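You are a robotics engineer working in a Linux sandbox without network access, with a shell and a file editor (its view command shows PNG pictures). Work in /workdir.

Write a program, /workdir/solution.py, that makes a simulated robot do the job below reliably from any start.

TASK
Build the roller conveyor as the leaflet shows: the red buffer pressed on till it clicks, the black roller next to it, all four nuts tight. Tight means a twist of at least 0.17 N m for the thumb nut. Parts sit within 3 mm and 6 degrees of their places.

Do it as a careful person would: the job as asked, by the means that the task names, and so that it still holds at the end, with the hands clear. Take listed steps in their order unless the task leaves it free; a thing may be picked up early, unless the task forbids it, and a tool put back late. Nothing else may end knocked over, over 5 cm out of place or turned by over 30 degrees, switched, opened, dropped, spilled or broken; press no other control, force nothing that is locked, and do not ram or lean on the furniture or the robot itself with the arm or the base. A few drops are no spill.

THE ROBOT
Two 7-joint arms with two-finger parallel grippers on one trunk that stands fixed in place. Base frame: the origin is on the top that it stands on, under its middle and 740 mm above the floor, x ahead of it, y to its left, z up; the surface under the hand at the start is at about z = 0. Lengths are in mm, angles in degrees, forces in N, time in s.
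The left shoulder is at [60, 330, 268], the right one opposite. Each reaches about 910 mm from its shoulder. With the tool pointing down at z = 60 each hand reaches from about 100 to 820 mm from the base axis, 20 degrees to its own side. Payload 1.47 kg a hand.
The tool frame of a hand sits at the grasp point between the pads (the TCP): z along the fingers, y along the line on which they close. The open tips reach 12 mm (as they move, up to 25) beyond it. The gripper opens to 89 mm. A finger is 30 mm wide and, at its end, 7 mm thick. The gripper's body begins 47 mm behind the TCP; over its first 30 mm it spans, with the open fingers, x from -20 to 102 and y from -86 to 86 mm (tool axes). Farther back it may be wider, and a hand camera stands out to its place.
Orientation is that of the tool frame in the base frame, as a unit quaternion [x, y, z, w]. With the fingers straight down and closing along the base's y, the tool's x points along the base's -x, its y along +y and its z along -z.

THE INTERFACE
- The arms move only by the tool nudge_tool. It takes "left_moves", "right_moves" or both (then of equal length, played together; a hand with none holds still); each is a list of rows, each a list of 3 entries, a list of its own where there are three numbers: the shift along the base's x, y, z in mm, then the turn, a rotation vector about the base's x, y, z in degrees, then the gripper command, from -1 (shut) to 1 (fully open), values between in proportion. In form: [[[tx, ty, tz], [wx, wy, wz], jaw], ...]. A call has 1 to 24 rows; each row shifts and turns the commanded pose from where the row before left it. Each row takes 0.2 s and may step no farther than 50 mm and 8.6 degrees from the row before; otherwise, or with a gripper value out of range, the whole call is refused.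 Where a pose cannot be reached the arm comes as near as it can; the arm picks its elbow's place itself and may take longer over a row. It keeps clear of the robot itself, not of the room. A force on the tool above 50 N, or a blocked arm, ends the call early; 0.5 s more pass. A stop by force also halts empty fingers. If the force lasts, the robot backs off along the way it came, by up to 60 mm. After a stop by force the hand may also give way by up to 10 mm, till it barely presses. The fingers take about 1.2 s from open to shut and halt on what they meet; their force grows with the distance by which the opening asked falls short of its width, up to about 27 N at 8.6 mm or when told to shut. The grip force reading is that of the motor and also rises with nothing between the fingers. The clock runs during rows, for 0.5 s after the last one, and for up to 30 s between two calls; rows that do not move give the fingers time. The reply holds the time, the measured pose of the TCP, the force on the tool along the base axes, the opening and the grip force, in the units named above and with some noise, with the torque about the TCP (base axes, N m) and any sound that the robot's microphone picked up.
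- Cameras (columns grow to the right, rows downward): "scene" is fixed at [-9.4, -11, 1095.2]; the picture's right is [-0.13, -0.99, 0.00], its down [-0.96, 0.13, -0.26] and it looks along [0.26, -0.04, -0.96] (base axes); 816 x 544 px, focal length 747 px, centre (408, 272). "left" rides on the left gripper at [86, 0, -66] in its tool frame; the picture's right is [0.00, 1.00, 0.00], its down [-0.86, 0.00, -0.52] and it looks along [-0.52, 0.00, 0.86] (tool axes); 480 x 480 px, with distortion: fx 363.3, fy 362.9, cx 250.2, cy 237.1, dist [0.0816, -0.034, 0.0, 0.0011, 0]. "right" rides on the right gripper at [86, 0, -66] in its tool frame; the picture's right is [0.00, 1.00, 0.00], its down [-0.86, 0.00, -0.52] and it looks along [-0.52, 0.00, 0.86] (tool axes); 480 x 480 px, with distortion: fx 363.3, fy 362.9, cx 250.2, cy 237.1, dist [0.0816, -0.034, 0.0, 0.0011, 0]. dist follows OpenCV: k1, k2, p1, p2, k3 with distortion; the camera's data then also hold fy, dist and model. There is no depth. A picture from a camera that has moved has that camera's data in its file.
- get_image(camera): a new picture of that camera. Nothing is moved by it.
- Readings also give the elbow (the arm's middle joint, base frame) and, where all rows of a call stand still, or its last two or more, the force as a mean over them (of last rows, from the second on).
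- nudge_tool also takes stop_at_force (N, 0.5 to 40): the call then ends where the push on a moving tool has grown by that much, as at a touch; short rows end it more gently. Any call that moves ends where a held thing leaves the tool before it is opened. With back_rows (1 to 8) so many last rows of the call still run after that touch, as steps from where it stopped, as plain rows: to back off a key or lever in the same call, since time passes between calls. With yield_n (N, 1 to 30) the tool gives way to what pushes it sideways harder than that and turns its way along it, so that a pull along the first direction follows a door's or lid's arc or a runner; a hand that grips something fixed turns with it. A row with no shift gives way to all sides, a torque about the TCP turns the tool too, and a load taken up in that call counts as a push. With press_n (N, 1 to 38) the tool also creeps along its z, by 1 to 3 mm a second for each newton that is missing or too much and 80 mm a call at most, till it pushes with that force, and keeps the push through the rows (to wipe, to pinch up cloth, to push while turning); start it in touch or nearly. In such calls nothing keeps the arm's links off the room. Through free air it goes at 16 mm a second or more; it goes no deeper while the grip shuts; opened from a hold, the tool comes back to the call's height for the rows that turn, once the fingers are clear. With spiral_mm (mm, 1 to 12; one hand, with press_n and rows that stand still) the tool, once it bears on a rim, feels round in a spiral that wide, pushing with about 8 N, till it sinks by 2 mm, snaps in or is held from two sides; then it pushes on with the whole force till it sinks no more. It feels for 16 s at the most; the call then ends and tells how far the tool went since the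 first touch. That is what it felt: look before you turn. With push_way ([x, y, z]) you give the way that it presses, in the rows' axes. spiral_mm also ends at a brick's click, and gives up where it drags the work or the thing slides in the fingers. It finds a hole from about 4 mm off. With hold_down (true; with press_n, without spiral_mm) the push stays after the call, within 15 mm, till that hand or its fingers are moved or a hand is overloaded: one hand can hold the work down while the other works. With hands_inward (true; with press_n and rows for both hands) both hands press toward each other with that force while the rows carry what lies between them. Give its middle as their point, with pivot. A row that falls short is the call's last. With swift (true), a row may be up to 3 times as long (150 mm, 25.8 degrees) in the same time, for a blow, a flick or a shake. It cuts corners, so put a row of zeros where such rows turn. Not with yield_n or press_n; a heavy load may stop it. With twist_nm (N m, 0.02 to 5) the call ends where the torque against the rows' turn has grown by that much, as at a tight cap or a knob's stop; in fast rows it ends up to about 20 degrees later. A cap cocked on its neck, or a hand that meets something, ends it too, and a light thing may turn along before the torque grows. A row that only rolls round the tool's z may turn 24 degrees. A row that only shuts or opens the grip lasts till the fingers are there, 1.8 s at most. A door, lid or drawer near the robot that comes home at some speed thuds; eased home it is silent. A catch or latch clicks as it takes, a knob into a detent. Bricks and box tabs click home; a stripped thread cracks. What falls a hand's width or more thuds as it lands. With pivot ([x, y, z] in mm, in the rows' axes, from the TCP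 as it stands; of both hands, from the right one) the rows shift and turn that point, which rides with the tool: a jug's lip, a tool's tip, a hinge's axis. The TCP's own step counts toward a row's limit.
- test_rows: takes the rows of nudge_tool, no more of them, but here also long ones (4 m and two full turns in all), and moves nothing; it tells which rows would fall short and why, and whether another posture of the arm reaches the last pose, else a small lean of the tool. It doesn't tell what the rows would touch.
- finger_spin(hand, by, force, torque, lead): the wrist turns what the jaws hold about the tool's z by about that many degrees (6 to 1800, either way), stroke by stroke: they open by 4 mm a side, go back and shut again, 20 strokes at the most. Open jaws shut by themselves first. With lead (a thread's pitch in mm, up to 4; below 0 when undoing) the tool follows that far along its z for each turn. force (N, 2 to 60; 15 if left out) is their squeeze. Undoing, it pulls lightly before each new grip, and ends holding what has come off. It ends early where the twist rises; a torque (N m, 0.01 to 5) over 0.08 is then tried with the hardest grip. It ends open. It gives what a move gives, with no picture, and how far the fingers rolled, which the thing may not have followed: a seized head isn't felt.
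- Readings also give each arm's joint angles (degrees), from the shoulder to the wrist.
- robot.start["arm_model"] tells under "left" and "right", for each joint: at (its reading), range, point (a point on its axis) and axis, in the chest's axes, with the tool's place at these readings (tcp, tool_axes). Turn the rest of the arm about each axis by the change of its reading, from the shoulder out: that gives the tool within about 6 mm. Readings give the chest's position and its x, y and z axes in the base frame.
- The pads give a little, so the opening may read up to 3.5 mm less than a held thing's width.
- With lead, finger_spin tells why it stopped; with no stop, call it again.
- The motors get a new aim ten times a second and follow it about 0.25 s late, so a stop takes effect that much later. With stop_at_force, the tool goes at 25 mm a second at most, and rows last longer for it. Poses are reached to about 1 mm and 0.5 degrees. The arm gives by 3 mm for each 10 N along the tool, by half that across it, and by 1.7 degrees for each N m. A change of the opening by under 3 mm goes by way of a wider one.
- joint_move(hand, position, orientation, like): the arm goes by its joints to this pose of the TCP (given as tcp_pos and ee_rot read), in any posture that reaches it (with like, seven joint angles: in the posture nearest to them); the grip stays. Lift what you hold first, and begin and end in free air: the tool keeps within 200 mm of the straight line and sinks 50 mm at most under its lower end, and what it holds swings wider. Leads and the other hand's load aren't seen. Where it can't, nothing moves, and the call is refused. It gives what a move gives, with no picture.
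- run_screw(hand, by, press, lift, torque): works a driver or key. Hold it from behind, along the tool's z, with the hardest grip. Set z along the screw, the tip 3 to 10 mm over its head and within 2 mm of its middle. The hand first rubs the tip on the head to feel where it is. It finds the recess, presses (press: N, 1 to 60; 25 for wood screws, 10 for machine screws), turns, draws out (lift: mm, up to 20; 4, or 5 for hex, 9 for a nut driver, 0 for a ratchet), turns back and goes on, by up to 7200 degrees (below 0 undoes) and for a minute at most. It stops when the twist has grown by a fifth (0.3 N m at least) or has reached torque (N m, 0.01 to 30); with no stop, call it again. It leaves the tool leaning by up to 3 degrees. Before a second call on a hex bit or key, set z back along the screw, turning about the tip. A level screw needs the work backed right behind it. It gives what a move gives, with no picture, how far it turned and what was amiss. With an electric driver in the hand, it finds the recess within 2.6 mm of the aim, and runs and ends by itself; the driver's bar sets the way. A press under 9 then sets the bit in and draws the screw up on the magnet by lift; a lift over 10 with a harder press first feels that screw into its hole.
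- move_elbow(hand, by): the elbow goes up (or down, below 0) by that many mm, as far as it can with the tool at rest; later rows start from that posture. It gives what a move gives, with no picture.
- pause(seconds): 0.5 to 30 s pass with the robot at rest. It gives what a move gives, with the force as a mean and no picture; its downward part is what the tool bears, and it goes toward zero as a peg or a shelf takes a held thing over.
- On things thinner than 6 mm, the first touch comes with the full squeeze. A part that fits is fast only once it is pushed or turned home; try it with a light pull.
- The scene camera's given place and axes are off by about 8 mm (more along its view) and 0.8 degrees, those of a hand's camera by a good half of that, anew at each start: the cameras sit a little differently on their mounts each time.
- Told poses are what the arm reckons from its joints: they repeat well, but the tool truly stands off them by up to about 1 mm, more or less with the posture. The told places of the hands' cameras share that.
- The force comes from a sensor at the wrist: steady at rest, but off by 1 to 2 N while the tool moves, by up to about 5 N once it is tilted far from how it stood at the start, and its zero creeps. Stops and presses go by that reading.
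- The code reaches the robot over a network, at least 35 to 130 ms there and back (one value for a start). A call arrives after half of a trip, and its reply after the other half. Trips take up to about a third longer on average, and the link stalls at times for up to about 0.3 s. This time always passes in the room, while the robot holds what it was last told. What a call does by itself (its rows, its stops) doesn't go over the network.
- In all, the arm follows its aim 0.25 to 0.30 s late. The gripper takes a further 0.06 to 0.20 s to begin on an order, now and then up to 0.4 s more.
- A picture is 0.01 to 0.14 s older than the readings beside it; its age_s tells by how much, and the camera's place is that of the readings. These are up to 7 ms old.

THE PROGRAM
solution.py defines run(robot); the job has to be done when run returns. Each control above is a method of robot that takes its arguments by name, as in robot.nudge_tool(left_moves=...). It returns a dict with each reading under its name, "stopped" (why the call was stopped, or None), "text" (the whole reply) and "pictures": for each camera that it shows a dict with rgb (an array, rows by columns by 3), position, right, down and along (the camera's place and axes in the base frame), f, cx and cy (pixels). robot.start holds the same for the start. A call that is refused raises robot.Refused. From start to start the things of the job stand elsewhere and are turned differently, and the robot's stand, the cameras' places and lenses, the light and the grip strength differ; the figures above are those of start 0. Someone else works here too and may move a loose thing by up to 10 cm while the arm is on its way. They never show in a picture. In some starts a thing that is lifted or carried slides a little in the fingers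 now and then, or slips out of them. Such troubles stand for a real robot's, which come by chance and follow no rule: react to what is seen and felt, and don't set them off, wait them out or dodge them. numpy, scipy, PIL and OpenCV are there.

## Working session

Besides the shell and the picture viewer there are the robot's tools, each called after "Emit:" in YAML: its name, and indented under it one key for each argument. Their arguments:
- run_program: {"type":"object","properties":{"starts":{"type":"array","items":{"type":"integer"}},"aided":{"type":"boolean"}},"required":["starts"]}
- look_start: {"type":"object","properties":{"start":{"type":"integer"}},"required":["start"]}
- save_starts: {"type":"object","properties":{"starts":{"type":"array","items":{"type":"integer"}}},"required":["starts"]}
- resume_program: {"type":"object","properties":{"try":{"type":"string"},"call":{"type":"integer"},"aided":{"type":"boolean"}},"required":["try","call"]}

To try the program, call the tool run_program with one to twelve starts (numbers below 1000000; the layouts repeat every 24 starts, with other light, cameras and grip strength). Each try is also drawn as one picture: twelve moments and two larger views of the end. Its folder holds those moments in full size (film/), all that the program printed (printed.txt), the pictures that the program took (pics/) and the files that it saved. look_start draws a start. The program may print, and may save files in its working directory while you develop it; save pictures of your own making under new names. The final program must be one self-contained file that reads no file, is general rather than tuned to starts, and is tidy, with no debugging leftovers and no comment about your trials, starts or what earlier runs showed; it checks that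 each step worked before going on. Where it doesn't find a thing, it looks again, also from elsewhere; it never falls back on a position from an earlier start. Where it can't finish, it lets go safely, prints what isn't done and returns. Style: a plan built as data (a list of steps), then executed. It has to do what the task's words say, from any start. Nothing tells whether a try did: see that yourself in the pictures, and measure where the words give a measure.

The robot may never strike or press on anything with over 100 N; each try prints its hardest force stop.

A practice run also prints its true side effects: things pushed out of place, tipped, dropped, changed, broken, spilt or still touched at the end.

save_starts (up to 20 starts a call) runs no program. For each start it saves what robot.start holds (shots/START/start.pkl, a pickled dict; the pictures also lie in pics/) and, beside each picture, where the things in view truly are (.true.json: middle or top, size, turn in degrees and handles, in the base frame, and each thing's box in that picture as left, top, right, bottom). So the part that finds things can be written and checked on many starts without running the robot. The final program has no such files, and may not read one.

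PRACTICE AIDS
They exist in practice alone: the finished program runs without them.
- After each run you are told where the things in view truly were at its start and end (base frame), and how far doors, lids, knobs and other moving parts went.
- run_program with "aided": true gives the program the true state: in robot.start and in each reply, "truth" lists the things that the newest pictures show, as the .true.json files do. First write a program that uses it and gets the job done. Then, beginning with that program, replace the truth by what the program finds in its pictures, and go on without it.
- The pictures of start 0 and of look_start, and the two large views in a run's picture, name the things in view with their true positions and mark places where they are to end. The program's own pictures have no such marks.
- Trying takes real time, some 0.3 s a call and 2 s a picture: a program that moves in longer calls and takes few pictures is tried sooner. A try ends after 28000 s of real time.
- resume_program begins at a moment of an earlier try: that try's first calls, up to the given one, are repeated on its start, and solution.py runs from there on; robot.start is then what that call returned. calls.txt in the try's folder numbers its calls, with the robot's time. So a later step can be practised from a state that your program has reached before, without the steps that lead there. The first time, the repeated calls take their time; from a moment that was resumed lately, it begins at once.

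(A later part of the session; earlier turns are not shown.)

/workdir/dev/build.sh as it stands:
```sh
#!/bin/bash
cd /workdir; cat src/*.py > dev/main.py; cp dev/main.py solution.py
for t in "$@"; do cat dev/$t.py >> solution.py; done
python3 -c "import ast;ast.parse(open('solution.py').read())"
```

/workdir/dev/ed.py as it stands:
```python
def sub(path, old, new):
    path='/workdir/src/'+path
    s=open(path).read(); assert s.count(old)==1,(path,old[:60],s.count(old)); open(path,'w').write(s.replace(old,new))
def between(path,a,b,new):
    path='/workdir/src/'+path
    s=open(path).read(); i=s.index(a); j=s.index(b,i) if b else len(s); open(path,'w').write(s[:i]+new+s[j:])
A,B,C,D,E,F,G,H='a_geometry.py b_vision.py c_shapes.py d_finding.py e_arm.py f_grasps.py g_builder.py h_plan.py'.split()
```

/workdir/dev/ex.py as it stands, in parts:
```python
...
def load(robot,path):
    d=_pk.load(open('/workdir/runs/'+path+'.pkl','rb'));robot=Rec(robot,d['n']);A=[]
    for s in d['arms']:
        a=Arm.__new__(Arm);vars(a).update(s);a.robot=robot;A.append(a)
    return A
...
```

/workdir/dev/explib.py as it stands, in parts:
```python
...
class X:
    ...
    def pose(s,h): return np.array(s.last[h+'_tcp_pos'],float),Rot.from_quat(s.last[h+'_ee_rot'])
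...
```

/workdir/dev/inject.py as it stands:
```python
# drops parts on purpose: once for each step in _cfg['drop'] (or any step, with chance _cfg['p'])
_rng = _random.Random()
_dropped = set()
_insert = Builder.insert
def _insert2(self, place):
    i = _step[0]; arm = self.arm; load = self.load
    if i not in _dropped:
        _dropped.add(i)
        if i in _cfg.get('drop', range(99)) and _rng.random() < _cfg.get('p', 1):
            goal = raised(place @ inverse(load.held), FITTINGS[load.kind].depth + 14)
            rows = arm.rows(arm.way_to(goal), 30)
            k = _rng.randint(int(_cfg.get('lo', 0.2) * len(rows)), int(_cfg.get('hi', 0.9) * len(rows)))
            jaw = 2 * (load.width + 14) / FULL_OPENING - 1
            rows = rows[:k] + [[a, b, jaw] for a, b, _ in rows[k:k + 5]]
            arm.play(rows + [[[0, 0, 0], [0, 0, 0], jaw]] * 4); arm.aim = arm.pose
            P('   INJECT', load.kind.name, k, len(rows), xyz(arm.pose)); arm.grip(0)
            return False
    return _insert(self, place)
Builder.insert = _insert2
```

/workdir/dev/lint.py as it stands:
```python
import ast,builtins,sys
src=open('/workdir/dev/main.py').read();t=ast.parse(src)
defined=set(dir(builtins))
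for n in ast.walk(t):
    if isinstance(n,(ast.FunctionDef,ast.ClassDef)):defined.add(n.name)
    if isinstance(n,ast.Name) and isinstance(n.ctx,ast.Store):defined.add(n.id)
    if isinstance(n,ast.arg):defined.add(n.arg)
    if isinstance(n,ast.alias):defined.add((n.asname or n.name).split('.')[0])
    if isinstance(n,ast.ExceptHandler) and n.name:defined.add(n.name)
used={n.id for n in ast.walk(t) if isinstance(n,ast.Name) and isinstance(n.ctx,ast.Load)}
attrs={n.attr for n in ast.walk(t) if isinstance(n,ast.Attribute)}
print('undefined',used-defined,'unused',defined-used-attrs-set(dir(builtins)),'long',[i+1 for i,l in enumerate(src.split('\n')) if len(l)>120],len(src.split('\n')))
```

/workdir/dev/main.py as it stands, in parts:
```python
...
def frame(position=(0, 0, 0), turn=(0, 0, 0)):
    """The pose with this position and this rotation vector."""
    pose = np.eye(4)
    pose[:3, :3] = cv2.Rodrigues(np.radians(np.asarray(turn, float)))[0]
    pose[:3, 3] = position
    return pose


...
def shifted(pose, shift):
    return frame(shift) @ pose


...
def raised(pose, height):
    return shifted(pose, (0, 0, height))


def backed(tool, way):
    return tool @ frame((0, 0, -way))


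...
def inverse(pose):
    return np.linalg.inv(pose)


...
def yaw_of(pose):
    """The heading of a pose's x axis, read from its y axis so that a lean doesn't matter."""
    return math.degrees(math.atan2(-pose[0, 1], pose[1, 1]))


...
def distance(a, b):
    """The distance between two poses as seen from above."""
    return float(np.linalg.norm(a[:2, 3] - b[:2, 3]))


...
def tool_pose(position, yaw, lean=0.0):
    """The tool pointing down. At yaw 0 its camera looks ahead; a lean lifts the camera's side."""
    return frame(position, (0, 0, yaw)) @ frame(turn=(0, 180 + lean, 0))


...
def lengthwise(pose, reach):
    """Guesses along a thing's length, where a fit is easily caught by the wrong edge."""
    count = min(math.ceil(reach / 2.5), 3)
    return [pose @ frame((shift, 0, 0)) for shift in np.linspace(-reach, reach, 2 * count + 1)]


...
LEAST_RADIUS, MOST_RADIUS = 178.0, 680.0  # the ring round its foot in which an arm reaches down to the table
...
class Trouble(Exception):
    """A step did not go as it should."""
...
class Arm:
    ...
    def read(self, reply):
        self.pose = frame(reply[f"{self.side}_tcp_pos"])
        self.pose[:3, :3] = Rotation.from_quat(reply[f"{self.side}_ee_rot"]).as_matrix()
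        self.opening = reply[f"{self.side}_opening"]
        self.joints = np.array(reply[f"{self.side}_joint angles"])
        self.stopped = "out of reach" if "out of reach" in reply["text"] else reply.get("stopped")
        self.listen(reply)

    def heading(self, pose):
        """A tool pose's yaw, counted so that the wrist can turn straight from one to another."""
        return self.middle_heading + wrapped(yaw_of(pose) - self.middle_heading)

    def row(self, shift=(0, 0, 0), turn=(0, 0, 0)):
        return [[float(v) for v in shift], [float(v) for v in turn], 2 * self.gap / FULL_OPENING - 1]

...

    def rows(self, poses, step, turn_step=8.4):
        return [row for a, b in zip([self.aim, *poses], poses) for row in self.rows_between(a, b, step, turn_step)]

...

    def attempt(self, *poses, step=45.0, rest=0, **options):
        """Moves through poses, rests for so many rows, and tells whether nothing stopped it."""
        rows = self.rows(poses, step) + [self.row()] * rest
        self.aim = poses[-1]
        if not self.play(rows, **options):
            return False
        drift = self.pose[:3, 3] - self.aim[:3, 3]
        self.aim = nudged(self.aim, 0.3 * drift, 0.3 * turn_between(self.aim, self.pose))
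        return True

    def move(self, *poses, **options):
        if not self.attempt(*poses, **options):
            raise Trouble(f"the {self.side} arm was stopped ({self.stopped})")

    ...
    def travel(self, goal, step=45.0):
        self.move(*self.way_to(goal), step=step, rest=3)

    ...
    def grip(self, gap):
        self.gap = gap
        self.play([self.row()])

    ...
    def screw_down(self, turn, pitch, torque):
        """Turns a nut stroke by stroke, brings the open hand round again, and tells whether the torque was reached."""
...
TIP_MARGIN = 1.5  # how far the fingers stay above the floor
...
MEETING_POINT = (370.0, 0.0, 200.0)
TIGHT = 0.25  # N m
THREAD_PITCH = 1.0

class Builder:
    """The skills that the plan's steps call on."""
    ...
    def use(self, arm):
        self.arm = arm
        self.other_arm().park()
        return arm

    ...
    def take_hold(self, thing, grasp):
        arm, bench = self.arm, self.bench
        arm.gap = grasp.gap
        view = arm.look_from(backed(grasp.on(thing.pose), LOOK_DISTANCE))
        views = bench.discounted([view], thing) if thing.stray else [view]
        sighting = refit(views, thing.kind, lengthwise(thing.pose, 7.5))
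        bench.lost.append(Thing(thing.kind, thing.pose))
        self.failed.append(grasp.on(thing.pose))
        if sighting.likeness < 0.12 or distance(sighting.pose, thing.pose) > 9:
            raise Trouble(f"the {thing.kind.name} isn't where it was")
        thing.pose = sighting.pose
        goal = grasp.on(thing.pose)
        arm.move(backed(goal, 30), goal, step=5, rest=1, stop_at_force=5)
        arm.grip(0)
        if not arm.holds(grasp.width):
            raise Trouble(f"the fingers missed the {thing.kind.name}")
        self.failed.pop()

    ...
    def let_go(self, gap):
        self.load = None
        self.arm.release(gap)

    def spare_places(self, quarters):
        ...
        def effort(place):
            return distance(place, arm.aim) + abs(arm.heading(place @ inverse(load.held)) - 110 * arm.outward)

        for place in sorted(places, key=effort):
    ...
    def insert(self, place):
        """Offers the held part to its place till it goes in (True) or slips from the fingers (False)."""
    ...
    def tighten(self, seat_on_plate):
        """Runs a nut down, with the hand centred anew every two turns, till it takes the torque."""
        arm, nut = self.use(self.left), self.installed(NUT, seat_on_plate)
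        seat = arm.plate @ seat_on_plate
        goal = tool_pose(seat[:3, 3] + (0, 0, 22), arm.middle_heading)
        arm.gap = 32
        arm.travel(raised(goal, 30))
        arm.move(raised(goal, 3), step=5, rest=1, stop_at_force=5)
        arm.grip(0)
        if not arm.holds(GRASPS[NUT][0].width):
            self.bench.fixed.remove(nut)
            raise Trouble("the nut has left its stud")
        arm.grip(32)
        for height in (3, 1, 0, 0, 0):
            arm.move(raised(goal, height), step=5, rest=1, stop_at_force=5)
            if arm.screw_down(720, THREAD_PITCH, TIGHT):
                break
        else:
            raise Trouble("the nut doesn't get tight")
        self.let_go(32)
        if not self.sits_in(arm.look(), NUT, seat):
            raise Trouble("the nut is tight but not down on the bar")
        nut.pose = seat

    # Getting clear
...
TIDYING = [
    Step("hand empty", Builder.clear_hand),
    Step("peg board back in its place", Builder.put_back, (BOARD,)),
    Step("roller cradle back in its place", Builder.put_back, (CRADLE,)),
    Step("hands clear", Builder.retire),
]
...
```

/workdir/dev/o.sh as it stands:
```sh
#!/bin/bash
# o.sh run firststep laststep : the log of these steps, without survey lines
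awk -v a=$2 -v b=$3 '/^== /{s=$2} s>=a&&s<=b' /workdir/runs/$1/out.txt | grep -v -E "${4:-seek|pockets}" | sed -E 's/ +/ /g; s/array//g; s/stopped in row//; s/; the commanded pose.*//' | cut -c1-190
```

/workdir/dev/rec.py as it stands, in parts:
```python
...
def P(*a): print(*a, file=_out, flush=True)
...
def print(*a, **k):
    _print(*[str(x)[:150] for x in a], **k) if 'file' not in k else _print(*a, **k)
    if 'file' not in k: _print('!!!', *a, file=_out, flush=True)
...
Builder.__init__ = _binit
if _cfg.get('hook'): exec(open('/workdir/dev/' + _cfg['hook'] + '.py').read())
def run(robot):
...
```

```bash
cd /workdir; for s in 9 12 15 19; do echo start $s; dev/o.sh 020_start$s 24 27 'seek|refit|==' | sed -E 's/the twist at.*/T/' | awk '{printf "%s | ", ($1=="spin") ? $2" "$3" "$6 : $0} /STOP/{print ""}'; done; cat > /tmp/c.py <<'EOF'
import pickle,sys
def calls(run):
    f=open(f'/workdir/runs/{run}/calls.pkl','rb')
    while True:
        try: yield pickle.load(f)
        except EOFError: return
if __name__=='__main__':
    run,a,b=sys.argv[1],int(sys.argv[2]),int(sys.argv[3])
    for name,k,r in calls(run):
        if a<=r['n']<=b and name not in('test_rows','get_image'):
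            h='left' if 'left_moves' in k or k.get('hand')=='left' else 'right'
            print(r['n'],name,{x:y for x,y in k.items() if 'moves' not in x},r.get(h+'_tcp_pos'),r.get(h+'_contact_force'),r.get(h+'_moment'),r.get(h+'_opening'),r.get(h+'_finger_force'),(r.get('stopped') or '')[:70])
            if len(sys.argv)>4: print('    ',r['text'][:int(sys.argv[4])])
EOF
cp /tmp/c.py dev/c.py; python3 dev/c.py 020_start16 128 135; python3 dev/c.py 020_start16 157 161;  python3 dev/c.py 020_start16 184 188; python3 dev/c.py 020_start14 430 448 | grep spin
```

```text
start 9
720.0 5 105.0] | 720.0 5 103.2] | 720.0 5 102.5] | 31.0 2 103.6] |  STOP 435 T | 
720.0 5 105.4] | 720.0 5 102.2] | 720.0 5 102.0] | 259.0 8 102.7] | 1.0 2 103.7] |  STOP 457 T | 
720.0 5 105.1] | 720.0 5 103.2] | 720.0 5 103.7] | 146.0 6 103.1] |  STOP 476 T | 
720.0 5 105.5] | 720.0 5 104.1] | 720.0 5 100.7] | 31.0 2 103.3] |  STOP 495 T | 
start 12
720.0 5 104.6] | 720.0 5 102.6] | 720.0 5 102.4] | 379.0 8 102.7] | 11.0 2 103.4] |  STOP 391 T | 
720.0 5 104.3] | 720.0 5 102.9] | 720.0 5 102.7] | 166.0 6 103.7] |  STOP 410 T | 
720.0 5 104.2] | 720.0 5 101.8] | 720.0 5 101.7] | 32.0 2 104.0] |  STOP 429 T | 
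720.0 5 104.2] | 720.0 5 102.7] | 720.0 5 101.8] | 21.0 2 104.7] |  STOP 448 T | 
start 15
720.0 5 105.0] | 720.0 5 102.6] | 720.0 5 101.2] | 261.0 8 103.8] | 190.0 5 102.5] |  STOP 424 T | 
720.0 5 104.7] | 720.0 5 103.7] | 720.0 5 102.1] | 20.0 2 104.0] |  STOP 443 T | 
720.0 5 104.9] | 720.0 5 102.7] | 720.0 5 101.5] | 147.0 6 104.1] |  STOP 462 T | 
720.0 5 104.7] | 720.0 5 103.4] | 720.0 5 102.5] | 31.0 2 103.3] |  STOP 481 T | 
start 19
720.0 5 104.6] | 720.0 5 102.5] | 720.0 5 102.2] | 40.0 2 103.8] |  STOP 403 T | 
720.0 5 105.0] | 720.0 5 103.4] | 720.0 5 101.6] | 11.0 2 103.8] |  STOP 422 T | 
720.0 5 105.0] | 720.0 5 102.3] | 720.0 5 101.2] | 27.0 2 104.5] |  STOP 441 T | 
720.0 5 104.1] | 720.0 5 101.3] | 720.0 5 101.0] | 27.0 2 103.1] |  STOP 460 T | 
128 nudge_tool {} [192.3, 223.9, 29.4] [-0.3, -0.2, 0.4] [0.04, -0.06, 0.02] 28.0 0.1 
129 nudge_tool {} [204.6, 245.2, 73.1] [-0.4, -0.2, 0.2] [0.02, -0.06, 0.02] 28.0 0.1 
131 nudge_tool {} [176.5, 197.5, 76.7] [-0.3, -0.4, 0.1] [0.04, -0.03, 0.0] 28.0 0.1 
133 nudge_tool {'stop_at_force': 5} [186.6, 215.5, 28.6] [-1.0, -0.2, 1.3] [0.04, -0.02, 0.01] 28.0 0.0 stopped in row 12 (left hand): the force on the tool changed by as muc
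134 nudge_tool {} [186.6, 215.6, 28.6] [-0.2, -0.4, 0.2] [0.04, -0.01, 0.01] 33.6 0.1 
135 nudge_tool {} [177.8, 200.7, 75.7] [-0.1, -0.6, 0.0] [0.08, -0.01, 0.01] 33.6 0.0 
158 nudge_tool {} [203.2, 243.3, 77.2] [-0.1, -0.1, 0.4] [0.01, -0.02, 0.01] 27.7 0.0 
160 nudge_tool {'stop_at_force': 5} [193.6, 226.0, 28.7] [0.3, -0.2, 1.1] [0.04, -0.02, 0.0] 27.7 0.1 stopped in row 12 (left hand): the force on the tool changed by as muc
161 nudge_tool {} [193.5, 226.0, 28.6] [0.0, -0.3, 0.6] [0.05, -0.01, 0.0] 33.6 0.1 
185 nudge_tool {} [180.4, 205.6, 78.2] [0.1, -0.6, 0.2] [0.07, 0.03, 0.02] 24.9 0.1 
187 nudge_tool {'stop_at_force': 5} [187.8, 216.5, 28.1] [-0.6, -1.0, 1.1] [0.06, 0.03, 0.01] 24.9 0.1 stopped in row 13 (left hand): the force on the tool changed by as muc
188 nudge_tool {} [187.8, 216.5, 28.1] [0.3, -0.6, 0.2] [0.07, 0.06, 0.03] 30.8 0.1 
435 finger_spin {'hand': 'left', 'by': 720, 'lead': 1.0, 'torque': 0.25} [348.3, -72.7, 104.8] [-0.1, 0.0, -0.3] [0.05, 0.0, -0.02] 36.7 0.1 
438 finger_spin {'hand': 'left', 'by': 720, 'lead': 1.0, 'torque': 0.25} [348.9, -72.9, 102.0] [0.0, 0.0, -0.1] [0.03, 0.01, -0.04] 35.5 0.0 
441 finger_spin {'hand': 'left', 'by': 720, 'lead': 1.0, 'torque': 0.25} [348.0, -72.4, 101.2] [-0.1, 0.0, -0.4] [0.07, -0.02, -0.04] 36.7 0.0 
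444 finger_spin {'hand': 'left', 'by': 720, 'lead': 1.0, 'torque': 0.25} [348.2, -72.5, 104.4] [-0.2, 0.0, -0.2] [0.04, -0.02, -0.03] 37.2 0.1 
447 finger_spin {'hand': 'left', 'by': 720, 'lead': 1.0, 'torque': 0.25} [348.6, -72.4, 104.0] [-0.1, 0.1, -0.3] [0.03, 0.0, -0.04] 36.0 0.2 
```

```bash
cd /workdir; python3 - <<'EOF'
import sys; sys.path.insert(0,'dev')
from c import calls
for name,k,r in calls('020_start14'):
    if name=='finger_spin' and r['n'] in (441,444,468,569,578):
        print(r['n'],{a:b for a,b in r.items() if a not in('text',) and not a.startswith(('right','left','chest'))}); 
        if r['n'] in (444,569): print(r['text'][:1500])
import numpy as np
for s in (9,12,14,15,16,19):
    ff=[r['left_finger_force'] for n,k,r in calls(f'020_start{s}') if n=='nudge_tool' and 'left_moves' in k and k['left_moves'][-1][2]==-1 and r['left_opening']>10]
    print(s,np.median(ff))
EOF
```

```text
441 {'stopped': None, 'clock': 1109.2, 'fingers rolled': 720.0, 'strokes': 5, 'wall': 62.0900342464447, 'n': 441}
444 {'stopped': None, 'clock': 1166.7, 'fingers rolled': 720.0, 'strokes': 6, 'wall': 143.47136116027832, 'n': 444}
clock: 1166.7
left_tcp_pos: [348.2, -72.5, 104.4]
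left_ee_rot: [0.255, 0.967, 0.003, 0.001]
left_contact_force: [-0.2, 0.0, -0.2]
left_mean force: [-0.39, 0.06, -0.14]
left_moment: [0.04, -0.02, -0.03]
left_opening: 37.2
left_finger_force: 0.1
left_joint angles: [8.2, 21.2, 48.8, 120.1, -22.0, 47.9, -139.4]
left_elbow: [191.0, 270.9, 529.1]
right_tcp_pos: [249.7, -558.9, 279.6]
right_ee_rot: [0.966, 0.259, 0.001, 0.0]
right_contact_force: [-0.2, 0.1, 0.2]
right_mean force: [-0.06, 0.03, -0.09]
right_moment: [0.01, -0.03, -0.01]
right_opening: 23.1
right_finger_force: 0.1
right_joint angles: [39.6, -79.4, -46.5, 134.3, -49.7, 110.8, -24.2]
right_elbow: [-133.2, -538.9, 357.0]
chest position: [0.1, 0.2, 267.9]
chest axes: [[1.0, 0.0, 0.0], [0.0, 1.0, 0.0], [0.0, 0.0, 1.0]]
fingers rolled: 720.0
strokes: 6
468 {'stopped': 'the twist at the wrist rose to the torque asked for', 'clock': 1315.2, 'fingers rolled': 285.0, 'strokes': 6, 'wall': 108.3585467338562, 'n': 468}
569 {'stopped': 'it turns too hard, or the strokes slip, at about 0.24 N m', 'clock': 2323.7, 'fingers rolled': 294.0, 'strokes': 4, 'wall': 85.14937329292297, 'n': 569}
clock: 2323.7
left_tcp_pos: [255.8, -72.7, 104.5]
left_ee_rot: [-0.024, 1.0, -0.003, -0.003]
left_contact_force: [-0.3, -0.1, -0.4]
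left_mean force: [-0.48, -0.06, -0.33]
left_moment: [0.05, -0.02, -0.05]
left_opening: 37.2
left_finger_force: 0.0
left_joint angles: [4.6, 12.6, 60.0, 131.3, -15.3, 43.3, -101.9]
left_elbow: [145.9, 277.0, 547.9]
right_tcp_pos: [250.5, -559.4, 279.7]
right_ee_rot: [0.966, 0.258, 0.002, -0.001]
right_contact_force: [0.5, 0.1, -0.5]
right_mean force: [0.55, 0.34, -0.45]
right_moment: [0.02, 0.01, 0.0]
right_opening: 88.7
right_finger_force: 0.1
right_joint angles: [38.2, -77.9, -46.7, 134.4, -49.0, 109.3, -25.2]
right_elbow: [-136.1, -532.1, 364.0]
chest position: [0.1, 0.2, 267.9]
chest axes: [[1.0, 0.0, 0.0], [0.0, 1.0, 0.0], [0.0, 0.0, 1.0]]
fingers rolled: 294.0
strokes: 4
stopped: it turns too hard, or the strokes slip, at about 0.24 N m
578 {'stopped': 'the twist at the wrist rose to the torque asked for', 'clock': 2526.0, 'fingers rolled': 680.0, 'strokes': 9, 'wall': 171.1682586669922, 'n': 578}
9 27.9
12 27.9
14 20.9
15 27.9
16 27.8
19 27.9
```

```bash
cd /workdir; python3 - <<'EOF'
import sys,glob,os; sys.path.insert(0,'dev')
from c import calls
import numpy as np
out=[]
for d in sorted(glob.glob('runs/01[5-9]_*')):
    if not os.path.exists(d+'/calls.pkl'): continue
    try: ff=[r['left_finger_force'] for n,k,r in calls(d[5:]) if n=='nudge_tool' and 'left_moves' in k and k['left_moves'][-1][2]==-1 and r['left_opening']>10]
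    except Exception as e: continue
    if ff: out.append((d[5:],round(float(np.median(ff)),1)))
print(out)
EOF
cat > dev/tw.py <<'EOF'
def _truth(b):
    r = b.robot.get_image(camera='scene')
    T = r.get('truth')
    return [t for t in (T if isinstance(T, list) else T.get('things', T)) if 'nut' in str(t)]
def _mz(b): return b.robot.pause(seconds=0.5)['left_moment'][2]
_k = [0]
def _tighten(self, seat_on_plate):
    arm = self.use(self.left); seat = arm.plate @ seat_on_plate
    goal = tool_pose(seat[:3, 3] + (0, 0, 22), arm.middle_heading)
    arm.gap = 32; arm.travel(raised(goal, 30))
    for height in (3, 1, 0, 0, 0):
        arm.move(raised(goal, height), step=5, rest=1, stop_at_force=5)
        if arm.screw_down(720, 1, 0.1): break
    def nut():
        r = self.robot.get_image(camera='left'); T = r['truth']
        if not _k[0]: P(str(T)[:900])
        _k[0] += 1
        return [{k: v for k, v in t.items() if k not in ('box', 'size', 'name')} for t in T if 'nut' in t.get('name', '') and np.hypot(*(np.array(t['middle'][:2]) - seat[:2, 3])) < 9]
    P('after spin', nut())
    for torque in (0.15, 0.2, 0.25, 0.3):
        arm.gap = 32; arm.move(goal, step=5, rest=1)
        m0 = _mz(self); arm.grip(0); m1 = _mz(self); y0 = yaw_of(arm.pose)
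        r = self.robot.nudge_tool(left_moves=[arm.row(turn=(0, 0, -3))] * 24, twist_nm=torque); arm.read(r); arm.aim = arm.pose
        m2 = r['left_moment'][2]; m3 = _mz(self); y1 = yaw_of(arm.pose)
        arm.grip(32)
        P('torque', torque, 'moments', m0, m1, m2, m3, 'turned', round(y1 - y0, 1), r.get('stopped'), nut())
    self.let_go(32)
BUILDING = [s._replace(skill=_tighten) if s.skill is Builder.tighten else s for s in BUILDING]; _PLAN = BUILDING + TIDYING
EOF
echo "dict(hook='tw',state='020_start14/state24',first=24,only=[24,25,31])" > dev/config.txt
```

```text
[('016_start18', 25.0), ('016_start7', 26.9), ('017_start26', 20.9), ('017_start31', 27.9), ('017_start34', 27.9), ('017_start37', 27.9), ('017_start42', 27.9), ('017_start44', 27.9), ('018_start26', 20.9), ('018_start31', 27.9), ('018_start34', 27.9), ('018_start37', 27.9), ('018_start42', 27.9), ('018_start44', 27.9), ('019_start1', 27.9), ('019_start11', 28.0), ('019_start2', 25.9), ('019_start4', 23.0), ('019_start6', 27.6), ('019_start8', 22.9)]
```

Emit:
resume_program:
  try: "020_start14"
  call: 407
  aided: true

```text
start 14: the program crashed; ended at 891 s after 11 calls; force stops 0; side effects: none; picture: runs/021_start14/film.png
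truly, at the start (base frame, mm): leg sleeve middle [303.0, 253.0, 24.0], turned -97.0 degrees; leg sleeve middle [368.0, 349.0, 24.0], turned -97.0 degrees; leg sleeve middle [362.0, 298.0, 24.0], turned -97.0 degrees; leg sleeve middle [355.0, 246.0, 24.0], turned -97.0 degrees; side rail middle [380.0, -168.0, 11.0], turned -100.0 degrees; guide bar middle [439.0, 172.0, 7.0], turned -90.0 degrees; side rail middle [437.0, -145.0, 11.0], turned -90.0 degrees; guide bar middle [476.0, 212.0, 7.0], turned -88.0 degrees; steel roller middle [184.0, -147.0, 18.0], turned -70.0 degrees; steel roller middle [199.0, -187.0, 18.0], turned -70.0 degrees; steel roller middle [227.0, -266.0, 18.0], turned -70.0 degrees; steel roller middle [241.0, -305.0, 18.0], turned -70.0 degrees; steel roller middle [256.0, -345.0, 18.0], turned -70.0 degrees; brake roller middle [213.0, -226.0, 18.0], turned -70.0 degrees; thumb nut middle [265.0, 363.0, 17.0], turned -97.0 degrees; thumb nut middle [259.0, 311.0, 17.0], turned -97.0 degrees
truly, at the end (base frame, mm): leg sleeve middle [347.0, -73.0, 23.0], turned -100.0 degrees; leg sleeve middle [256.0, -72.0, 23.0], turned -85.0 degrees; leg sleeve middle [257.0, 163.0, 23.0], turned -84.0 degrees; leg sleeve middle [348.0, 164.0, 23.0], turned -89.0 degrees; side rail middle [348.0, 45.0, 49.0], turned -90.0 degrees; guide bar middle [348.0, 45.0, 67.0], turned -90.0 degrees; side rail middle [256.0, 45.0, 49.0], turned -90.0 degrees; guide bar middle [256.0, 45.0, 67.0], turned -90.0 degrees; steel roller middle [303.0, 28.0, 54.0], turned -90.0 degrees; steel roller middle [302.0, 63.0, 54.0], turned -90.0 degrees; steel roller middle [303.0, -9.0, 54.0], turned -90.0 degrees; steel roller middle [302.0, 99.0, 54.0], turned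 -90.0 degrees; steel roller middle [302.0, 135.0, 54.0], turned -90.0 degrees; brake roller middle [302.0, -45.0, 54.0], turned -90.0 degrees; thumb nut middle [256.0, 163.0, 88.0], turned -95.0 degrees; thumb nut middle [348.0, -73.0, 88.0], turned -92.0 degrees
Traceback (most recent call last):
  File "solution.py", line 1937, in run
    try: _run(r)
         ~~~~^^^
  File "solution.py", line 1804, in run
    undone = carry_out(builder, BUILDING)
  File "solution.py", line 1793, in carry_out
    step.skill(builder, *step.arguments)
    ~~~~~~~~~~^^^^^^^^^^^^^^^^^^^^^^^^^^
  File "solution.py", line 1925, in skill
    return step.skill(builder, *a)
           ~~~~~~~~~~^^^^^^^^^^^^^
  File "<string>", line 19, in _tighten
  File "<string>", line 18, in nut
KeyError: 'middle'
```

```bash
cd /workdir; head -12 runs/021_start14/out.txt | cut -c1-1000; sed -i "s/if 'nut' in t.get('name', '') and np.hypot(\*(np.array(t\['middle'\]\[:2\]) - seat\[:2, 3\])) < 9\]/if 'nut' in t.get('name', '') and np.hypot(*(np.array(next(v for k, v in t.items() if k.startswith('middle'))[:2]) - seat[:2, 3])) < 9]/" dev/tw.py
```

```text
== 24 thumb nut 1 tight  call 407 clock 0 wall 747
    spin 720.0 5 [348.2, 162.8, 104.8] [0.2, -0.1, -0.1] 791.8
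    spin 720.0 5 [348.2, 162.8, 102.0] [0.2, -0.2, 0.0] 836.5
    spin 677.0 6 [348.4, 163.3, 101.7] [0.3, -0.1, -0.1] 889.0
    STOP 416 the twist at the wrist rose to the torque asked for
[{'name': 'leg sleeve', 'centre': [347.0, -73.0, 23.0], 'size': [18.0, 18.0, 30.0], 'yaw': -100.0, 'tilt': 0, 'foot_top_z': [8.0, 38.0]}, {'name': 'leg sleeve', 'centre': [256.0, -72.0, 23.0], 'size': [18.0, 18.0, 30.0], 'yaw': -85.0, 'tilt': 0, 'foot_top_z': [8.0, 38.0]}, {'name': 'leg sleeve', 'centre': [257.0, 163.0, 23.0], 'size': [18.0, 18.0, 30.0], 'yaw': -84.0, 'tilt': 0, 'foot_top_z': [8.0, 38.0]}, {'name': 'leg sleeve', 'centre': [348.0, 164.0, 23.0], 'size': [18.0, 18.0, 30.0], 'yaw': -89.0, 'tilt': 0, 'foot_top_z': [8.0, 38.0]}, {'name': 'side rail', 'centre': [348.0, 45.0, 49.0], 'size': [260.0, 16.0, 22.0], 'yaw': -90.0, 'tilt': 0, 'foot_top_z': [38.0, 60.0]}, {'name': 'guide bar', 'centre': [348.0, 45.0, 67.0], 'size': [260.0, 16.0, 14.0], 'yaw': -90.0, 'tilt': 0, 'foot_top_z': [60.0, 74.0]}, {'name': 'side rail', 'centre': [256.0, 45.0, 49.0], 'size': [260.0, 16.0, 22.0], 
Traceback (most recent call last):
  File "solution.py", line 1937, in run
    try: _run(r)
         ~~~~^^^
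  File "solution.py", line 1804, in run
    undone = carry_out(builder, BUILDING)
```

```bash
cd /workdir; sed -i "s/k.startswith('middle')/k.startswith('centre')/" dev/tw.py; sed -i "s/if not _k\[0\]: P(str(T)\[:900\])/if not _k[0]: P(len(T), str([t for t in T if 'nut' in t['name']])[:900])/" dev/tw.py; echo "dict(hook='tw',state='020_start14/state24',first=24,only=[25,26,31])" > dev/config.txt
```

```text
(no output)
```

Emit:
resume_program:
  try: "020_start14"
  call: 407
  aided: true

```text
start 14: the program ran to its end; ended at 1146 s after 97 calls; force stops 0; side effects: none; picture: runs/022_start14/film.png
truly, at the start (base frame, mm): leg sleeve middle [303.0, 253.0, 24.0], turned -97.0 degrees; leg sleeve middle [368.0, 349.0, 24.0], turned -97.0 degrees; leg sleeve middle [362.0, 298.0, 24.0], turned -97.0 degrees; leg sleeve middle [355.0, 246.0, 24.0], turned -97.0 degrees; side rail middle [380.0, -168.0, 11.0], turned -100.0 degrees; guide bar middle [439.0, 172.0, 7.0], turned -90.0 degrees; side rail middle [437.0, -145.0, 11.0], turned -90.0 degrees; guide bar middle [476.0, 212.0, 7.0], turned -88.0 degrees; steel roller middle [184.0, -147.0, 18.0], turned -70.0 degrees; steel roller middle [199.0, -187.0, 18.0], turned -70.0 degrees; steel roller middle [227.0, -266.0, 18.0], turned -70.0 degrees; steel roller middle [241.0, -305.0, 18.0], turned -70.0 degrees; steel roller middle [256.0, -345.0, 18.0], turned -70.0 degrees; brake roller middle [213.0, -226.0, 18.0], turned -70.0 degrees; thumb nut middle [265.0, 363.0, 17.0], turned -97.0 degrees; thumb nut middle [259.0, 311.0, 17.0], turned -97.0 degrees
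truly, at the end (base frame, mm): leg sleeve middle [347.0, -73.0, 23.0], turned -100.0 degrees; leg sleeve middle [256.0, -72.0, 23.0], turned -85.0 degrees; leg sleeve middle [257.0, 163.0, 23.0], turned -84.0 degrees; leg sleeve middle [348.0, 164.0, 23.0], turned -89.0 degrees; side rail middle [348.0, 45.0, 49.0], turned -90.0 degrees; guide bar middle [348.0, 45.0, 67.0], turned -90.0 degrees; side rail middle [256.0, 45.0, 49.0], turned -90.0 degrees; guide bar middle [256.0, 45.0, 67.0], turned -90.0 degrees; steel roller middle [303.0, 28.0, 54.0], turned -90.0 degrees; steel roller middle [302.0, 63.0, 54.0], turned -90.0 degrees; steel roller middle [303.0, -9.0, 54.0], turned -90.0 degrees; steel roller middle [302.0, 99.0, 54.0], turned -90.0 degrees; steel roller middle [302.0, 135.0, 54.0], turned -90.0 degrees; brake roller middle [302.0, -45.0, 54.0], turned -90.0 degrees; thumb nut middle [256.0, 163.0, 82.0], turned -115.0 degrees; thumb nut middle [348.0, -73.0, 82.0], turned -112.0 degrees
The conveyor is built.
```

```bash
cd /workdir; cat runs/022_start14/out.txt | cut -c1-330
```

```text
== 25 thumb nut 2 tight  call 407 clock 0 wall 0
    spin 720.0 5 [348.6, -72.9, 104.3] [0.2, -0.1, -0.1] 791.5
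    spin 720.0 5 [348.5, -72.8, 103.8] [0.1, -0.1, -0.1] 836.2
    spin 720.0 5 [348.2, -72.3, 102.2] [0.2, 0.0, -0.1] 881.2
    spin 11.0 2 [348.3, -72.6, 104.0] [0.3, -0.1, -0.1] 898.3
    STOP 419 the twist at the wrist rose to the torque asked for
16 [{'name': 'thumb nut', 'centre': [256.0, 163.0, 88.0], 'size': [24.0, 24.0, 16.0], 'yaw': -95.0, 'tilt': 0, 'foot_top_z': [80.0, 96.0]}, {'name': 'thumb nut', 'centre': [348.0, -73.0, 82.0], 'size': [24.0, 24.0, 16.0], 'yaw': -102.0, 'tilt': 0, 'foot_top_z': [74.0, 90.0]}, {'name': 'thumb nut', 'centre': [348.0, 163.0, 88.0],
after spin [{'centre': [348.0, -73.0, 82.0], 'yaw': -102.0, 'tilt': 0, 'foot_top_z': [74.0, 90.0]}]
    STOP 426 stopped in row 3 (left hand): the torque grew by the amount asked; the commanded pose is now the mea [348.6, -73.0, 104.0]
torque 0.15 moments -0.02 0.03 -0.12 -0.03 turned -2.9 stopped in row 3 (left hand): the torque grew by the amount asked; the commanded pose is now the measured one [{'centre': [348.0, -73.0, 82.0], 'yaw': -107.0, 'tilt': 0, 'foot_top_z': [74.0, 90.0]}]
    STOP 434 stopped in row 3 (left hand): the torque grew by the amount asked; the commanded pose is now the mea [348.6, -72.9, 103.9]
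torque 0.2 moments -0.03 -0.06 -0.08 -0.07 turned -5.7 stopped in row 3 (left hand): the torque grew by the amount asked; the commanded pose is now the measured one [{'centre': [348.0, -73.0, 82.0], 'yaw': -109.0, 'tilt': 0, 'foot_top_z': [74.0, 90.0]}]
torque 0.25 moments -0.03 -0.07 0.14 0.05 turned -71.5 None [{'centre': [348.0, -73.0, 82.0], 'yaw': -111.0, 'tilt': 0, 'foot_top_z': [74.0, 90.0]}]
torque 0.3 moments -0.02 -0.07 0.07 0.07 turned -71.7 None [{'centre': [348.0, -73.0, 82.0], 'yaw': -112.0, 'tilt': 0, 'foot_top_z': [74.0, 90.0]}]
== 26 thumb nut 3 tight  call 455 clock 946.2 wall 390
    spin 720.0 5 [256.7, 163.2, 105.1] [0.0, 0.1, -0.2] 992.0
    spin 720.0 5 [255.7, 163.4, 103.3] [0.0, 0.1, -0.3] 1035.3
    spin 720.0 5 [256.0, 163.3, 101.4] [-0.1, 0.0, 0.0] 1079.0
    spin 1.0 2 [256.9, 162.5, 104.3] [-0.3, 0.2, -0.2] 1094.1
    STOP 467 the twist at the wrist rose to the torque asked for
after spin [{'centre': [256.0, 163.0, 82.0], 'yaw': -109.0, 'tilt': 0, 'foot_top_z': [74.0, 90.0]}]
    STOP 474 stopped in row 3 (left hand): the torque grew by the amount asked; the commanded pose is now the mea [256.2, 163.2, 104.2]
torque 0.15 moments -0.04 -0.07 -0.16 -0.08 turned -4.9 stopped in row 3 (left hand): the torque grew by the amount asked; the commanded pose is now the measured one [{'centre': [256.0, 163.0, 82.0], 'yaw': -109.0, 'tilt': 0, 'foot_top_z': [74.0, 90.0]}]
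    STOP 482 stopped in row 4 (left hand): the torque grew by the amount asked; the commanded pose is now the mea [256.2, 163.2, 104.1]
torque 0.2 moments -0.03 -0.05 -0.07 -0.02 turned -8.2 stopped in row 4 (left hand): the torque grew by the amount asked; the commanded pose is now the measured one [{'centre': [256.0, 163.0, 82.0], 'yaw': -111.0, 'tilt': 0, 'foot_top_z': [74.0, 90.0]}]
torque 0.25 moments -0.02 -0.06 0.16 0.06 turned -71.6 None [{'centre': [256.0, 163.0, 82.0], 'yaw': -114.0, 'tilt': 0, 'foot_top_z': [74.0, 90.0]}]
torque 0.3 moments -0.05 -0.04 0.05 0.05 turned -71.5 None [{'centre': [256.0, 163.0, 82.0], 'yaw': -115.0, 'tilt': 0, 'foot_top_z': [74.0, 90.0]}]
== 31 hands clear  call 503 clock 1142.3 wall 718
!!! The conveyor is built.
END clock 1145.5 wall 721
```

```bash
cd /workdir; cat > /tmp/e.py <<'EOF'
import sys; sys.path.insert(0,'/workdir/dev')
from ed import *
sub(D,'''    count = min(math.ceil(reach / 2.5), 3)
    return [pose @ frame((shift, 0, 0)) for shift in np.linspace(-reach, reach, 2 * count + 1)]
''','''    count, along = min(math.ceil(reach / 2.5), 3), pose[:3, 0 if abs(pose[2, 0]) < 0.7 else 2]
    return [shifted(pose, shift * along) for shift in np.linspace(-reach, reach, 2 * count + 1)]
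''')
sub(G,'''        arm.move(backed(goal, 30), goal, step=5, rest=1, stop_at_force=5)
        arm.grip(0)
''','''        if not arm.attempt(backed(goal, 30), goal, step=5, rest=1, stop_at_force=5):
            if math.dist(arm.pose[:3, 3], goal[:3, 3]) > 3:
                raise Trouble(f"something keeps the fingers from the {thing.kind.name}")
            arm.move(raised(arm.aim, TIP_MARGIN), rest=1)
        arm.grip(0)
''')
sub(G,'''TIGHT = 0.25  # N m
''','''TIGHT, FIRM = 0.2, 0.3  # N m: what a nut has to take, and the last twist, unless the fingers slip before it
''')
sub(G,'''        """Runs a nut down, with the hand centred anew every two turns, till it takes the torque."""''','''        """Runs a nut down, with the hand centred anew every two turns, till it is tight, and gives it a last twist."""''')
sub(G,'''            raise Trouble("the nut doesn't get tight")
        self.let_go(32)
''','''            raise Trouble("the nut doesn't get tight")
        arm.move(goal, step=5, rest=1, stop_at_force=5)
        arm.grip(0)
        arm.attempt(goal @ frame(turn=(0, 0, 60)), turn_step=3, twist_nm=FIRM)
        self.let_go(32)
''')
sub(E,'''    def rows(self, poses, step, turn_step=8.4):''','''    def rows(self, poses, step, turn_step):''')
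sub(E,'''    def attempt(self, *poses, step=45.0, rest=0, **options):''','''    def attempt(self, *poses, step=45.0, turn_step=8.4, rest=0, **options):''')
sub(E,'''self.rows(poses, step) +''','''self.rows(poses, step, turn_step) +''')
EOF
python3 /tmp/e.py; sed -i 's/arm.way_to(goal), 30)/arm.way_to(goal), 30, 8.4)/' dev/inject.py; dev/build.sh rec; python3 dev/lint.py; grep -n "lengthwise(" src/*.py; for s in 9 12 14 15 19; do echo "start $s: $(grep -c SLID runs/020_start$s/out.txt) slid; $(grep -E 'lower False' runs/020_start$s/out.txt | wc -l) lower false; $(grep -c JOINT_MOVE runs/020_start$s/out.txt) jm; $(grep -E '^== 24|END' runs/020_start$s/out.txt | tr '\n' ' ')"; done; dev/o.sh 020_start16 7 7 | tail -50 | grep -v -E "refit|surveyed|recover"
```

```text
undefined set() unused {'run', '_', '__init__'} long [] 1814
src/d_finding.py:43:def lengthwise(pose, reach):
src/d_finding.py:191:        found = [(refit([view], kind, lengthwise(spot, kind.slack)), view)
src/d_finding.py:236:                    sighting = refit(views, kind, lengthwise(guess, kind.slack), spread)
src/g_builder.py:147:        sighting = refit(views, thing.kind, lengthwise(thing.pose, 7.5))
src/g_builder.py:307:                         lengthwise(expected, 5))
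src/g_builder.py:381:        sighting = refit([view], kind, lengthwise(place, 2.5))
start 9: 0 slid; 7 lower false; 0 jm; == 24 thumb nut 1 tight  call 420 clock 716.5 wall 991 END clock 1517.8 wall 2241 
start 12: 0 slid; 0 lower false; 0 jm; == 24 thumb nut 1 tight  call 373 clock 633.3 wall 903 END clock 1384.9 wall 2091 
start 14: 0 slid; 0 lower false; 0 jm; == 24 thumb nut 1 tight  call 407 clock 746.9 wall 1107 END clock 2556.4 wall 5042 
start 15: 0 slid; 3 lower false; 0 jm; == 24 thumb nut 1 tight  call 406 clock 682.0 wall 954 END clock 1497.5 wall 2240 
start 19: 1 slid; 1 lower false; 0 jm; == 24 thumb nut 1 tight  call 388 clock 657.9 wall 949 END clock 1326.2 wall 1892 
 test_rows left hand would fall short: row 3 (row 3: the arm would meet the robot's body; short by 4.0 mm and 0.0 degrees
 grasp 1536 ('left', 'leg sleeve', ([196.47, 232.34, 31.08, 59.82]), 'tilt', 30.0, 1.8) 2.0
!!! leg sleeve 4 of 4 in its place: the left arm was stopped (out of reach)
 IDENT leg sleeve [79, 80, 81] [190. 222. 9. 60.] -> 0.7 [190, 221, 9, 60] q 1 tilt 0.0 6
 grasp 1 None 0.0
 grasp 1536 ('left', 'leg sleeve', ([ 191.2 , 223.3 , 28.8 , -119.91]), 'tilt', 15.0, 0.7) 2.4
!!! leg sleeve 4 of 4 in its place: the left arm was stopped ( 12 (left hand): the force on the tool changed by as much as was asked
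 IDENT leg sleeve [86, 87, 88] [190. 222. 9. 60.] -> 0.74 [190, 221, 9, 60] q 1 tilt 0.0 5
 grasp 1 None 0.0
 test_rows left hand would fall short: row 6, 7 (row 6: the arm would meet the robot's body; short by 4.0 mm and 0.0 degr
 test_rows left hand would fall short: row 6, 7 (row 6: the arm would meet the robot's body; short by 4.0 mm and 0.0 degr
 grasp 1536 ('left', 'leg sleeve', ([180.1 , 203.67, 28.8 , 59.82]), 'tilt', 15.0, 1.9) 1.7
!!! leg sleeve 4 of 4 in its place: the left arm was stopped ( 12 (left hand): the force on the tool changed by as much as was asked
 IDENT leg sleeve [93, 94, 95] [190. 222. 9. 61.] -> 0.71 [190, 221, 9, 59] q 1 tilt 0.0 6
 grasp 1 None 0.0
 test_rows left hand would fall short: row 6 (row 6: the arm would meet the robot's body; short by 3.0 mm and 0.0 degrees
 test_rows left hand would fall short: row 6 (row 6: the arm would meet the robot's body; short by 3.0 mm and 0.0 degrees
 grasp 1536 ('left', 'leg sleeve', ([195.14, 229.81, 28.8 , 59.47]), 'tilt', 15.0, 1.9) 2.5
!!! leg sleeve 4 of 4 in its place: the left arm was stopped ( 12 (left hand): the force on the tool changed by as much as was asked
 IDENT leg sleeve [100, 101, 102] [190. 222. 9. 60.] -> 0.75 [190, 221, 9, 60] q 1 tilt 0.0 6
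 grasp 1 None 0.0
 test_rows left hand would fall short: row 3, 6, 7 (row 3: joint 2, 4 at its end (1 is at the shoulder); short by 11.0 mm
 test_rows left hand would fall short: row 3, 6, 7 (row 3: joint 2, 4 at its end (1 is at the shoulder); short by 11.0 mm
 grasp 1536 ('left', 'leg sleeve', ([198.02, 221.89, 32.94, 150.26]), 'tilt', 18.0, 2.1) 2.2
 hold [199.9 220.1 32.6 149.72] 30.8
 SET DOWN 1 [170. 220. 9. 30.] tool [181. 201.6 83.1 120.04] [ 22.9 -39.7 31.8 171.5 18.9 60.2 -26. ] 0.2
 grasp 1 ('left', 'leg sleeve', ([ 177.77, 224.49, 29.65, -150. ]), 'tilt', 20.0, 0.0) 0.0
!!! leg sleeve 4 of 4 in its place: the left arm was stopped ( 13 (left hand): the force on the tool changed by as much as was asked
 test_rows left hand would fall short: row 2 (row 2: the arm would meet the robot's body; short by 198.0 mm and 47.0 degr
 IDENT leg sleeve [108, 109, 110] [170. 221. 9. 30.] -> 0.79 [170, 221, 9, 30] q 1 tilt 0.0 7
 grasp 1 None 0.0
 grasp 1536 ('left', 'leg sleeve', ([172.84, 216.38, 28.48, 119.62]), 'tilt', 15.0, -0.6) 3.4
 hold [173.5 216.6 28.3 119.76] 30.0
 SET DOWN 1 [170. 220. 9. 30.] tool [178.7 205.3 76.7 119.91] [ 87.1 -44.2 -44.7 171.1 -34. 65.3 16.2] 0.1
```

```bash
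cd /workdir; grep -E "^==|lower|held" runs/020_start9/out.txt | grep -B3 -A2 "lower False" | sed -E 's/ +/ /g' | cut -c1-150 | head -60;  grep -E "^==|lower|held" runs/020_start15/out.txt | grep -B2 -A2 "lower False" | sed -E 's/ +/ /g' | cut -c1-150 | head -30
```

```text
 lower True off [ 0.03 0.4 -0.1 ] 0.09 goal [ 301.67 -44.5 71.2 -179.97]
== 16 red buffer 1 of 1 in its place call 256 clock 457.5 wall 626
 v55 held [ 0.65 0. 16.9 ] -> [ 0.23 0.09 16.9 ] [-0. 0.44 -0. ] [0.54 0.92 1. ] 22.1 
 lower False off [ 0.49 0.13 10.6 ] -0.17 goal [301.91 -76.83 82.9 104.97]
 v56 held [ 0.23 0.09 16.9 ] -> [ 0.23 0.09 16.9 ] [-0. 0.13 -0. ] [0.54 0.91 1. ] 22.1 
 lower True off [0.07 0.36 0.4 ] 0.15 goal [301.93 -76.86 82.9 104.97]
--
 lower True off [ 0.09 -0.39 -0.16] -0.04 goal [256.01 4.99 90.16 89.96]
== 20 thumb nut 1 of 4 in its place call 318 clock 555.4 wall 768
 v65 held [ 0.9 0. 19.61] -> [ 0.73 0.12 19.61] [ 0. 0.03 -0. ] [0.59 0.83 1. ] 24.0 
 lower False off [ 0.26 -0.31 4.29] -0.12 goal [347.74 163.71 107.61 119.97]
 v66 held [ 0.73 0.12 19.61] -> [ 0.65 0.12 19.61] [-0. -0.21 -0. ] [0.63 0.8 1. ] 24.0 
 lower False off [-0.14 -0. 4.1 ] 0.19 goal [347.74 163.7 107.6 119.97]
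 v67 held [ 0.65 0.12 19.61] -> [ 0.59 0.11 19.61] [ 0. -0.23 0. ] [0.6 0.81 1. ] 24.0 
 lower True off [-0.08 -0.2 -0.2 ] -0.22 goal [347.28 164.5 107.6 119.97]
--
 lower True off [-0.08 0.15 -0.2 ] -0.07 goal [347.78 -72.65 108.1 119.97]
== 22 thumb nut 3 of 4 in its place call 355 clock 614.3 wall 849
 v73 held [-0.34 0. 19.8 ] -> [-0.79 0.08 19.8 ] [-0. -0.6 -0. ] [0.76 0.71 1. ] 24.0 
 lower False off [-0.06 0.18 4.1 ] -0.07 goal [256.36 162.62 107.8 119.97]
 v74 held [-0.79 0.08 19.8 ] -> [-0.81 0.06 19.8 ] [ 0. -0.35 -0. ] [0.67 0.72 1. ] 24.0 
 lower False off [ 0.01 -0.2 4.59] -0.06 goal [256.29 162.7 107.81 119.97]
 v75 held [-0.81 0.06 19.8 ] -> [-0.83 0.07 19.8 ] [ 0. -0.21 -0. ] [0.65 0.73 1. ] 24.0 
 lower True off [-0.02 -0.13 -0.21] 0.13 goal [255.82 163.53 107.81 119.97]
== 23 thumb nut 4 of 4 in its place call 380 clock 652.4 wall 902
 v80 held [ 0.35 0. 19.9 ] -> [-0.4 0.03 19.9 ] [-0. -0.39 -0. ] [0.52 0.7 1. ] 24.0 
 lower False off [0.29 0.03 4.4 ] 0.19 goal [256.01 -73.13 107.9 119.97]
 v81 held [-0.4 0.03 19.9 ] -> [-0.48 0.05 19.9 ] [ 0. -0.25 -0. ] [0.53 0.69 1. ] 24.0 
 lower False off [ 0.07 -0.18 4.5 ] 0.29 goal [256.03 -73.12 107.9 119.97]
 v82 held [-0.48 0.05 19.9 ] -> [-0.52 0.05 19.9 ] [-0. -0.23 -0. ] [0.48 0.73 1. ] 24.0 
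 lower True off [-0.16 -0.1 -0.4 ] 0.03 goal [255.56 -72.3 107.9 119.97]
== 8 side rail 1 of 2 in its place call 105 clock 197.5 wall 271
 v29 held [-39.65 0. 17.75] -> [-39.82 -0.05 17.75] [0. 0.35 0.01] [0.73 0.87 0.53] 15.9 
 lower False off [ 0.53 0.39 45.69] 0.09 goal [347.77 85.21 66.51 -90.01]
 v30 held [-39.82 -0.05 17.75] -> [-39.81 -0.07 17.75] [0. 0.02 0.04] [0.73 0.87 0.53] 15.9 
 lower True off [0.23 0.39 0.2 ] -0.03 goal [347.77 85.21 66.5 -89.97]
--
== 16 red buffer 1 of 1 in its place call 262 clock 448.0 wall 621
 v56 held [-0.09 0. 17. ] -> [-0.12 0.07 17. ] [0. 0.58 0. ] [0.7 0.91 0.97] 21.1 
 lower False off [ 0.06 -0.51 10.5 ] 0.12 goal [302.14 -77.39 83. 104.99]
 v57 held [-0.12 0.07 17. ] -> [-0.14 0.11 17. ] [0. 0.11 0. ] [0.68 0.9 0.97] 21.1 
 lower False off [ 0.11 -0.27 10.2 ] -0.03 goal [302.19 -77.43 83. 104.99]
 v58 held [-0.14 0.11 17. ] -> [-0.14 0.11 17. ] [-0. 0.02 0. ] [0.7 0.9 0.97] 21.1 
 lower True off [-0.46 -0.74 0.4 ] -0.2 goal [301.96 -76.56 83. 104.99]
```

```bash
cd /workdir; cat > /tmp/e.py <<'EOF'
import sys; sys.path.insert(0,'/workdir/dev')
from ed import *
sub(G,'''            return distance(place, arm.aim) + abs(arm.heading(place @ inverse(load.held)) - 110 * arm.outward)
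''','''            cramped = max(LEAST_RADIUS + 60 - distance(place, arm.foot), 0)
            strain = abs(arm.heading(place @ inverse(load.held)) - 110 * arm.outward)
            return distance(place, arm.aim) + 4 * cramped + strain
''')
EOF
python3 /tmp/e.py; grep -q "attempts" dev/rec.py || sed -i "s/^if _cfg.get('hook'):/ATTEMPTS = _cfg.get('attempts', ATTEMPTS)\nif _cfg.get('hook'):/" dev/rec.py; dev/build.sh rec; python3 dev/lint.py; echo "dict(hook='inject',p=0.35,lo=0.05,hi=0.85,attempts=9,only=[*range(24),28,29,30,31])" > dev/config.txt
```

```text
undefined set() unused {'run', '_', '__init__'} long [] 1816
```

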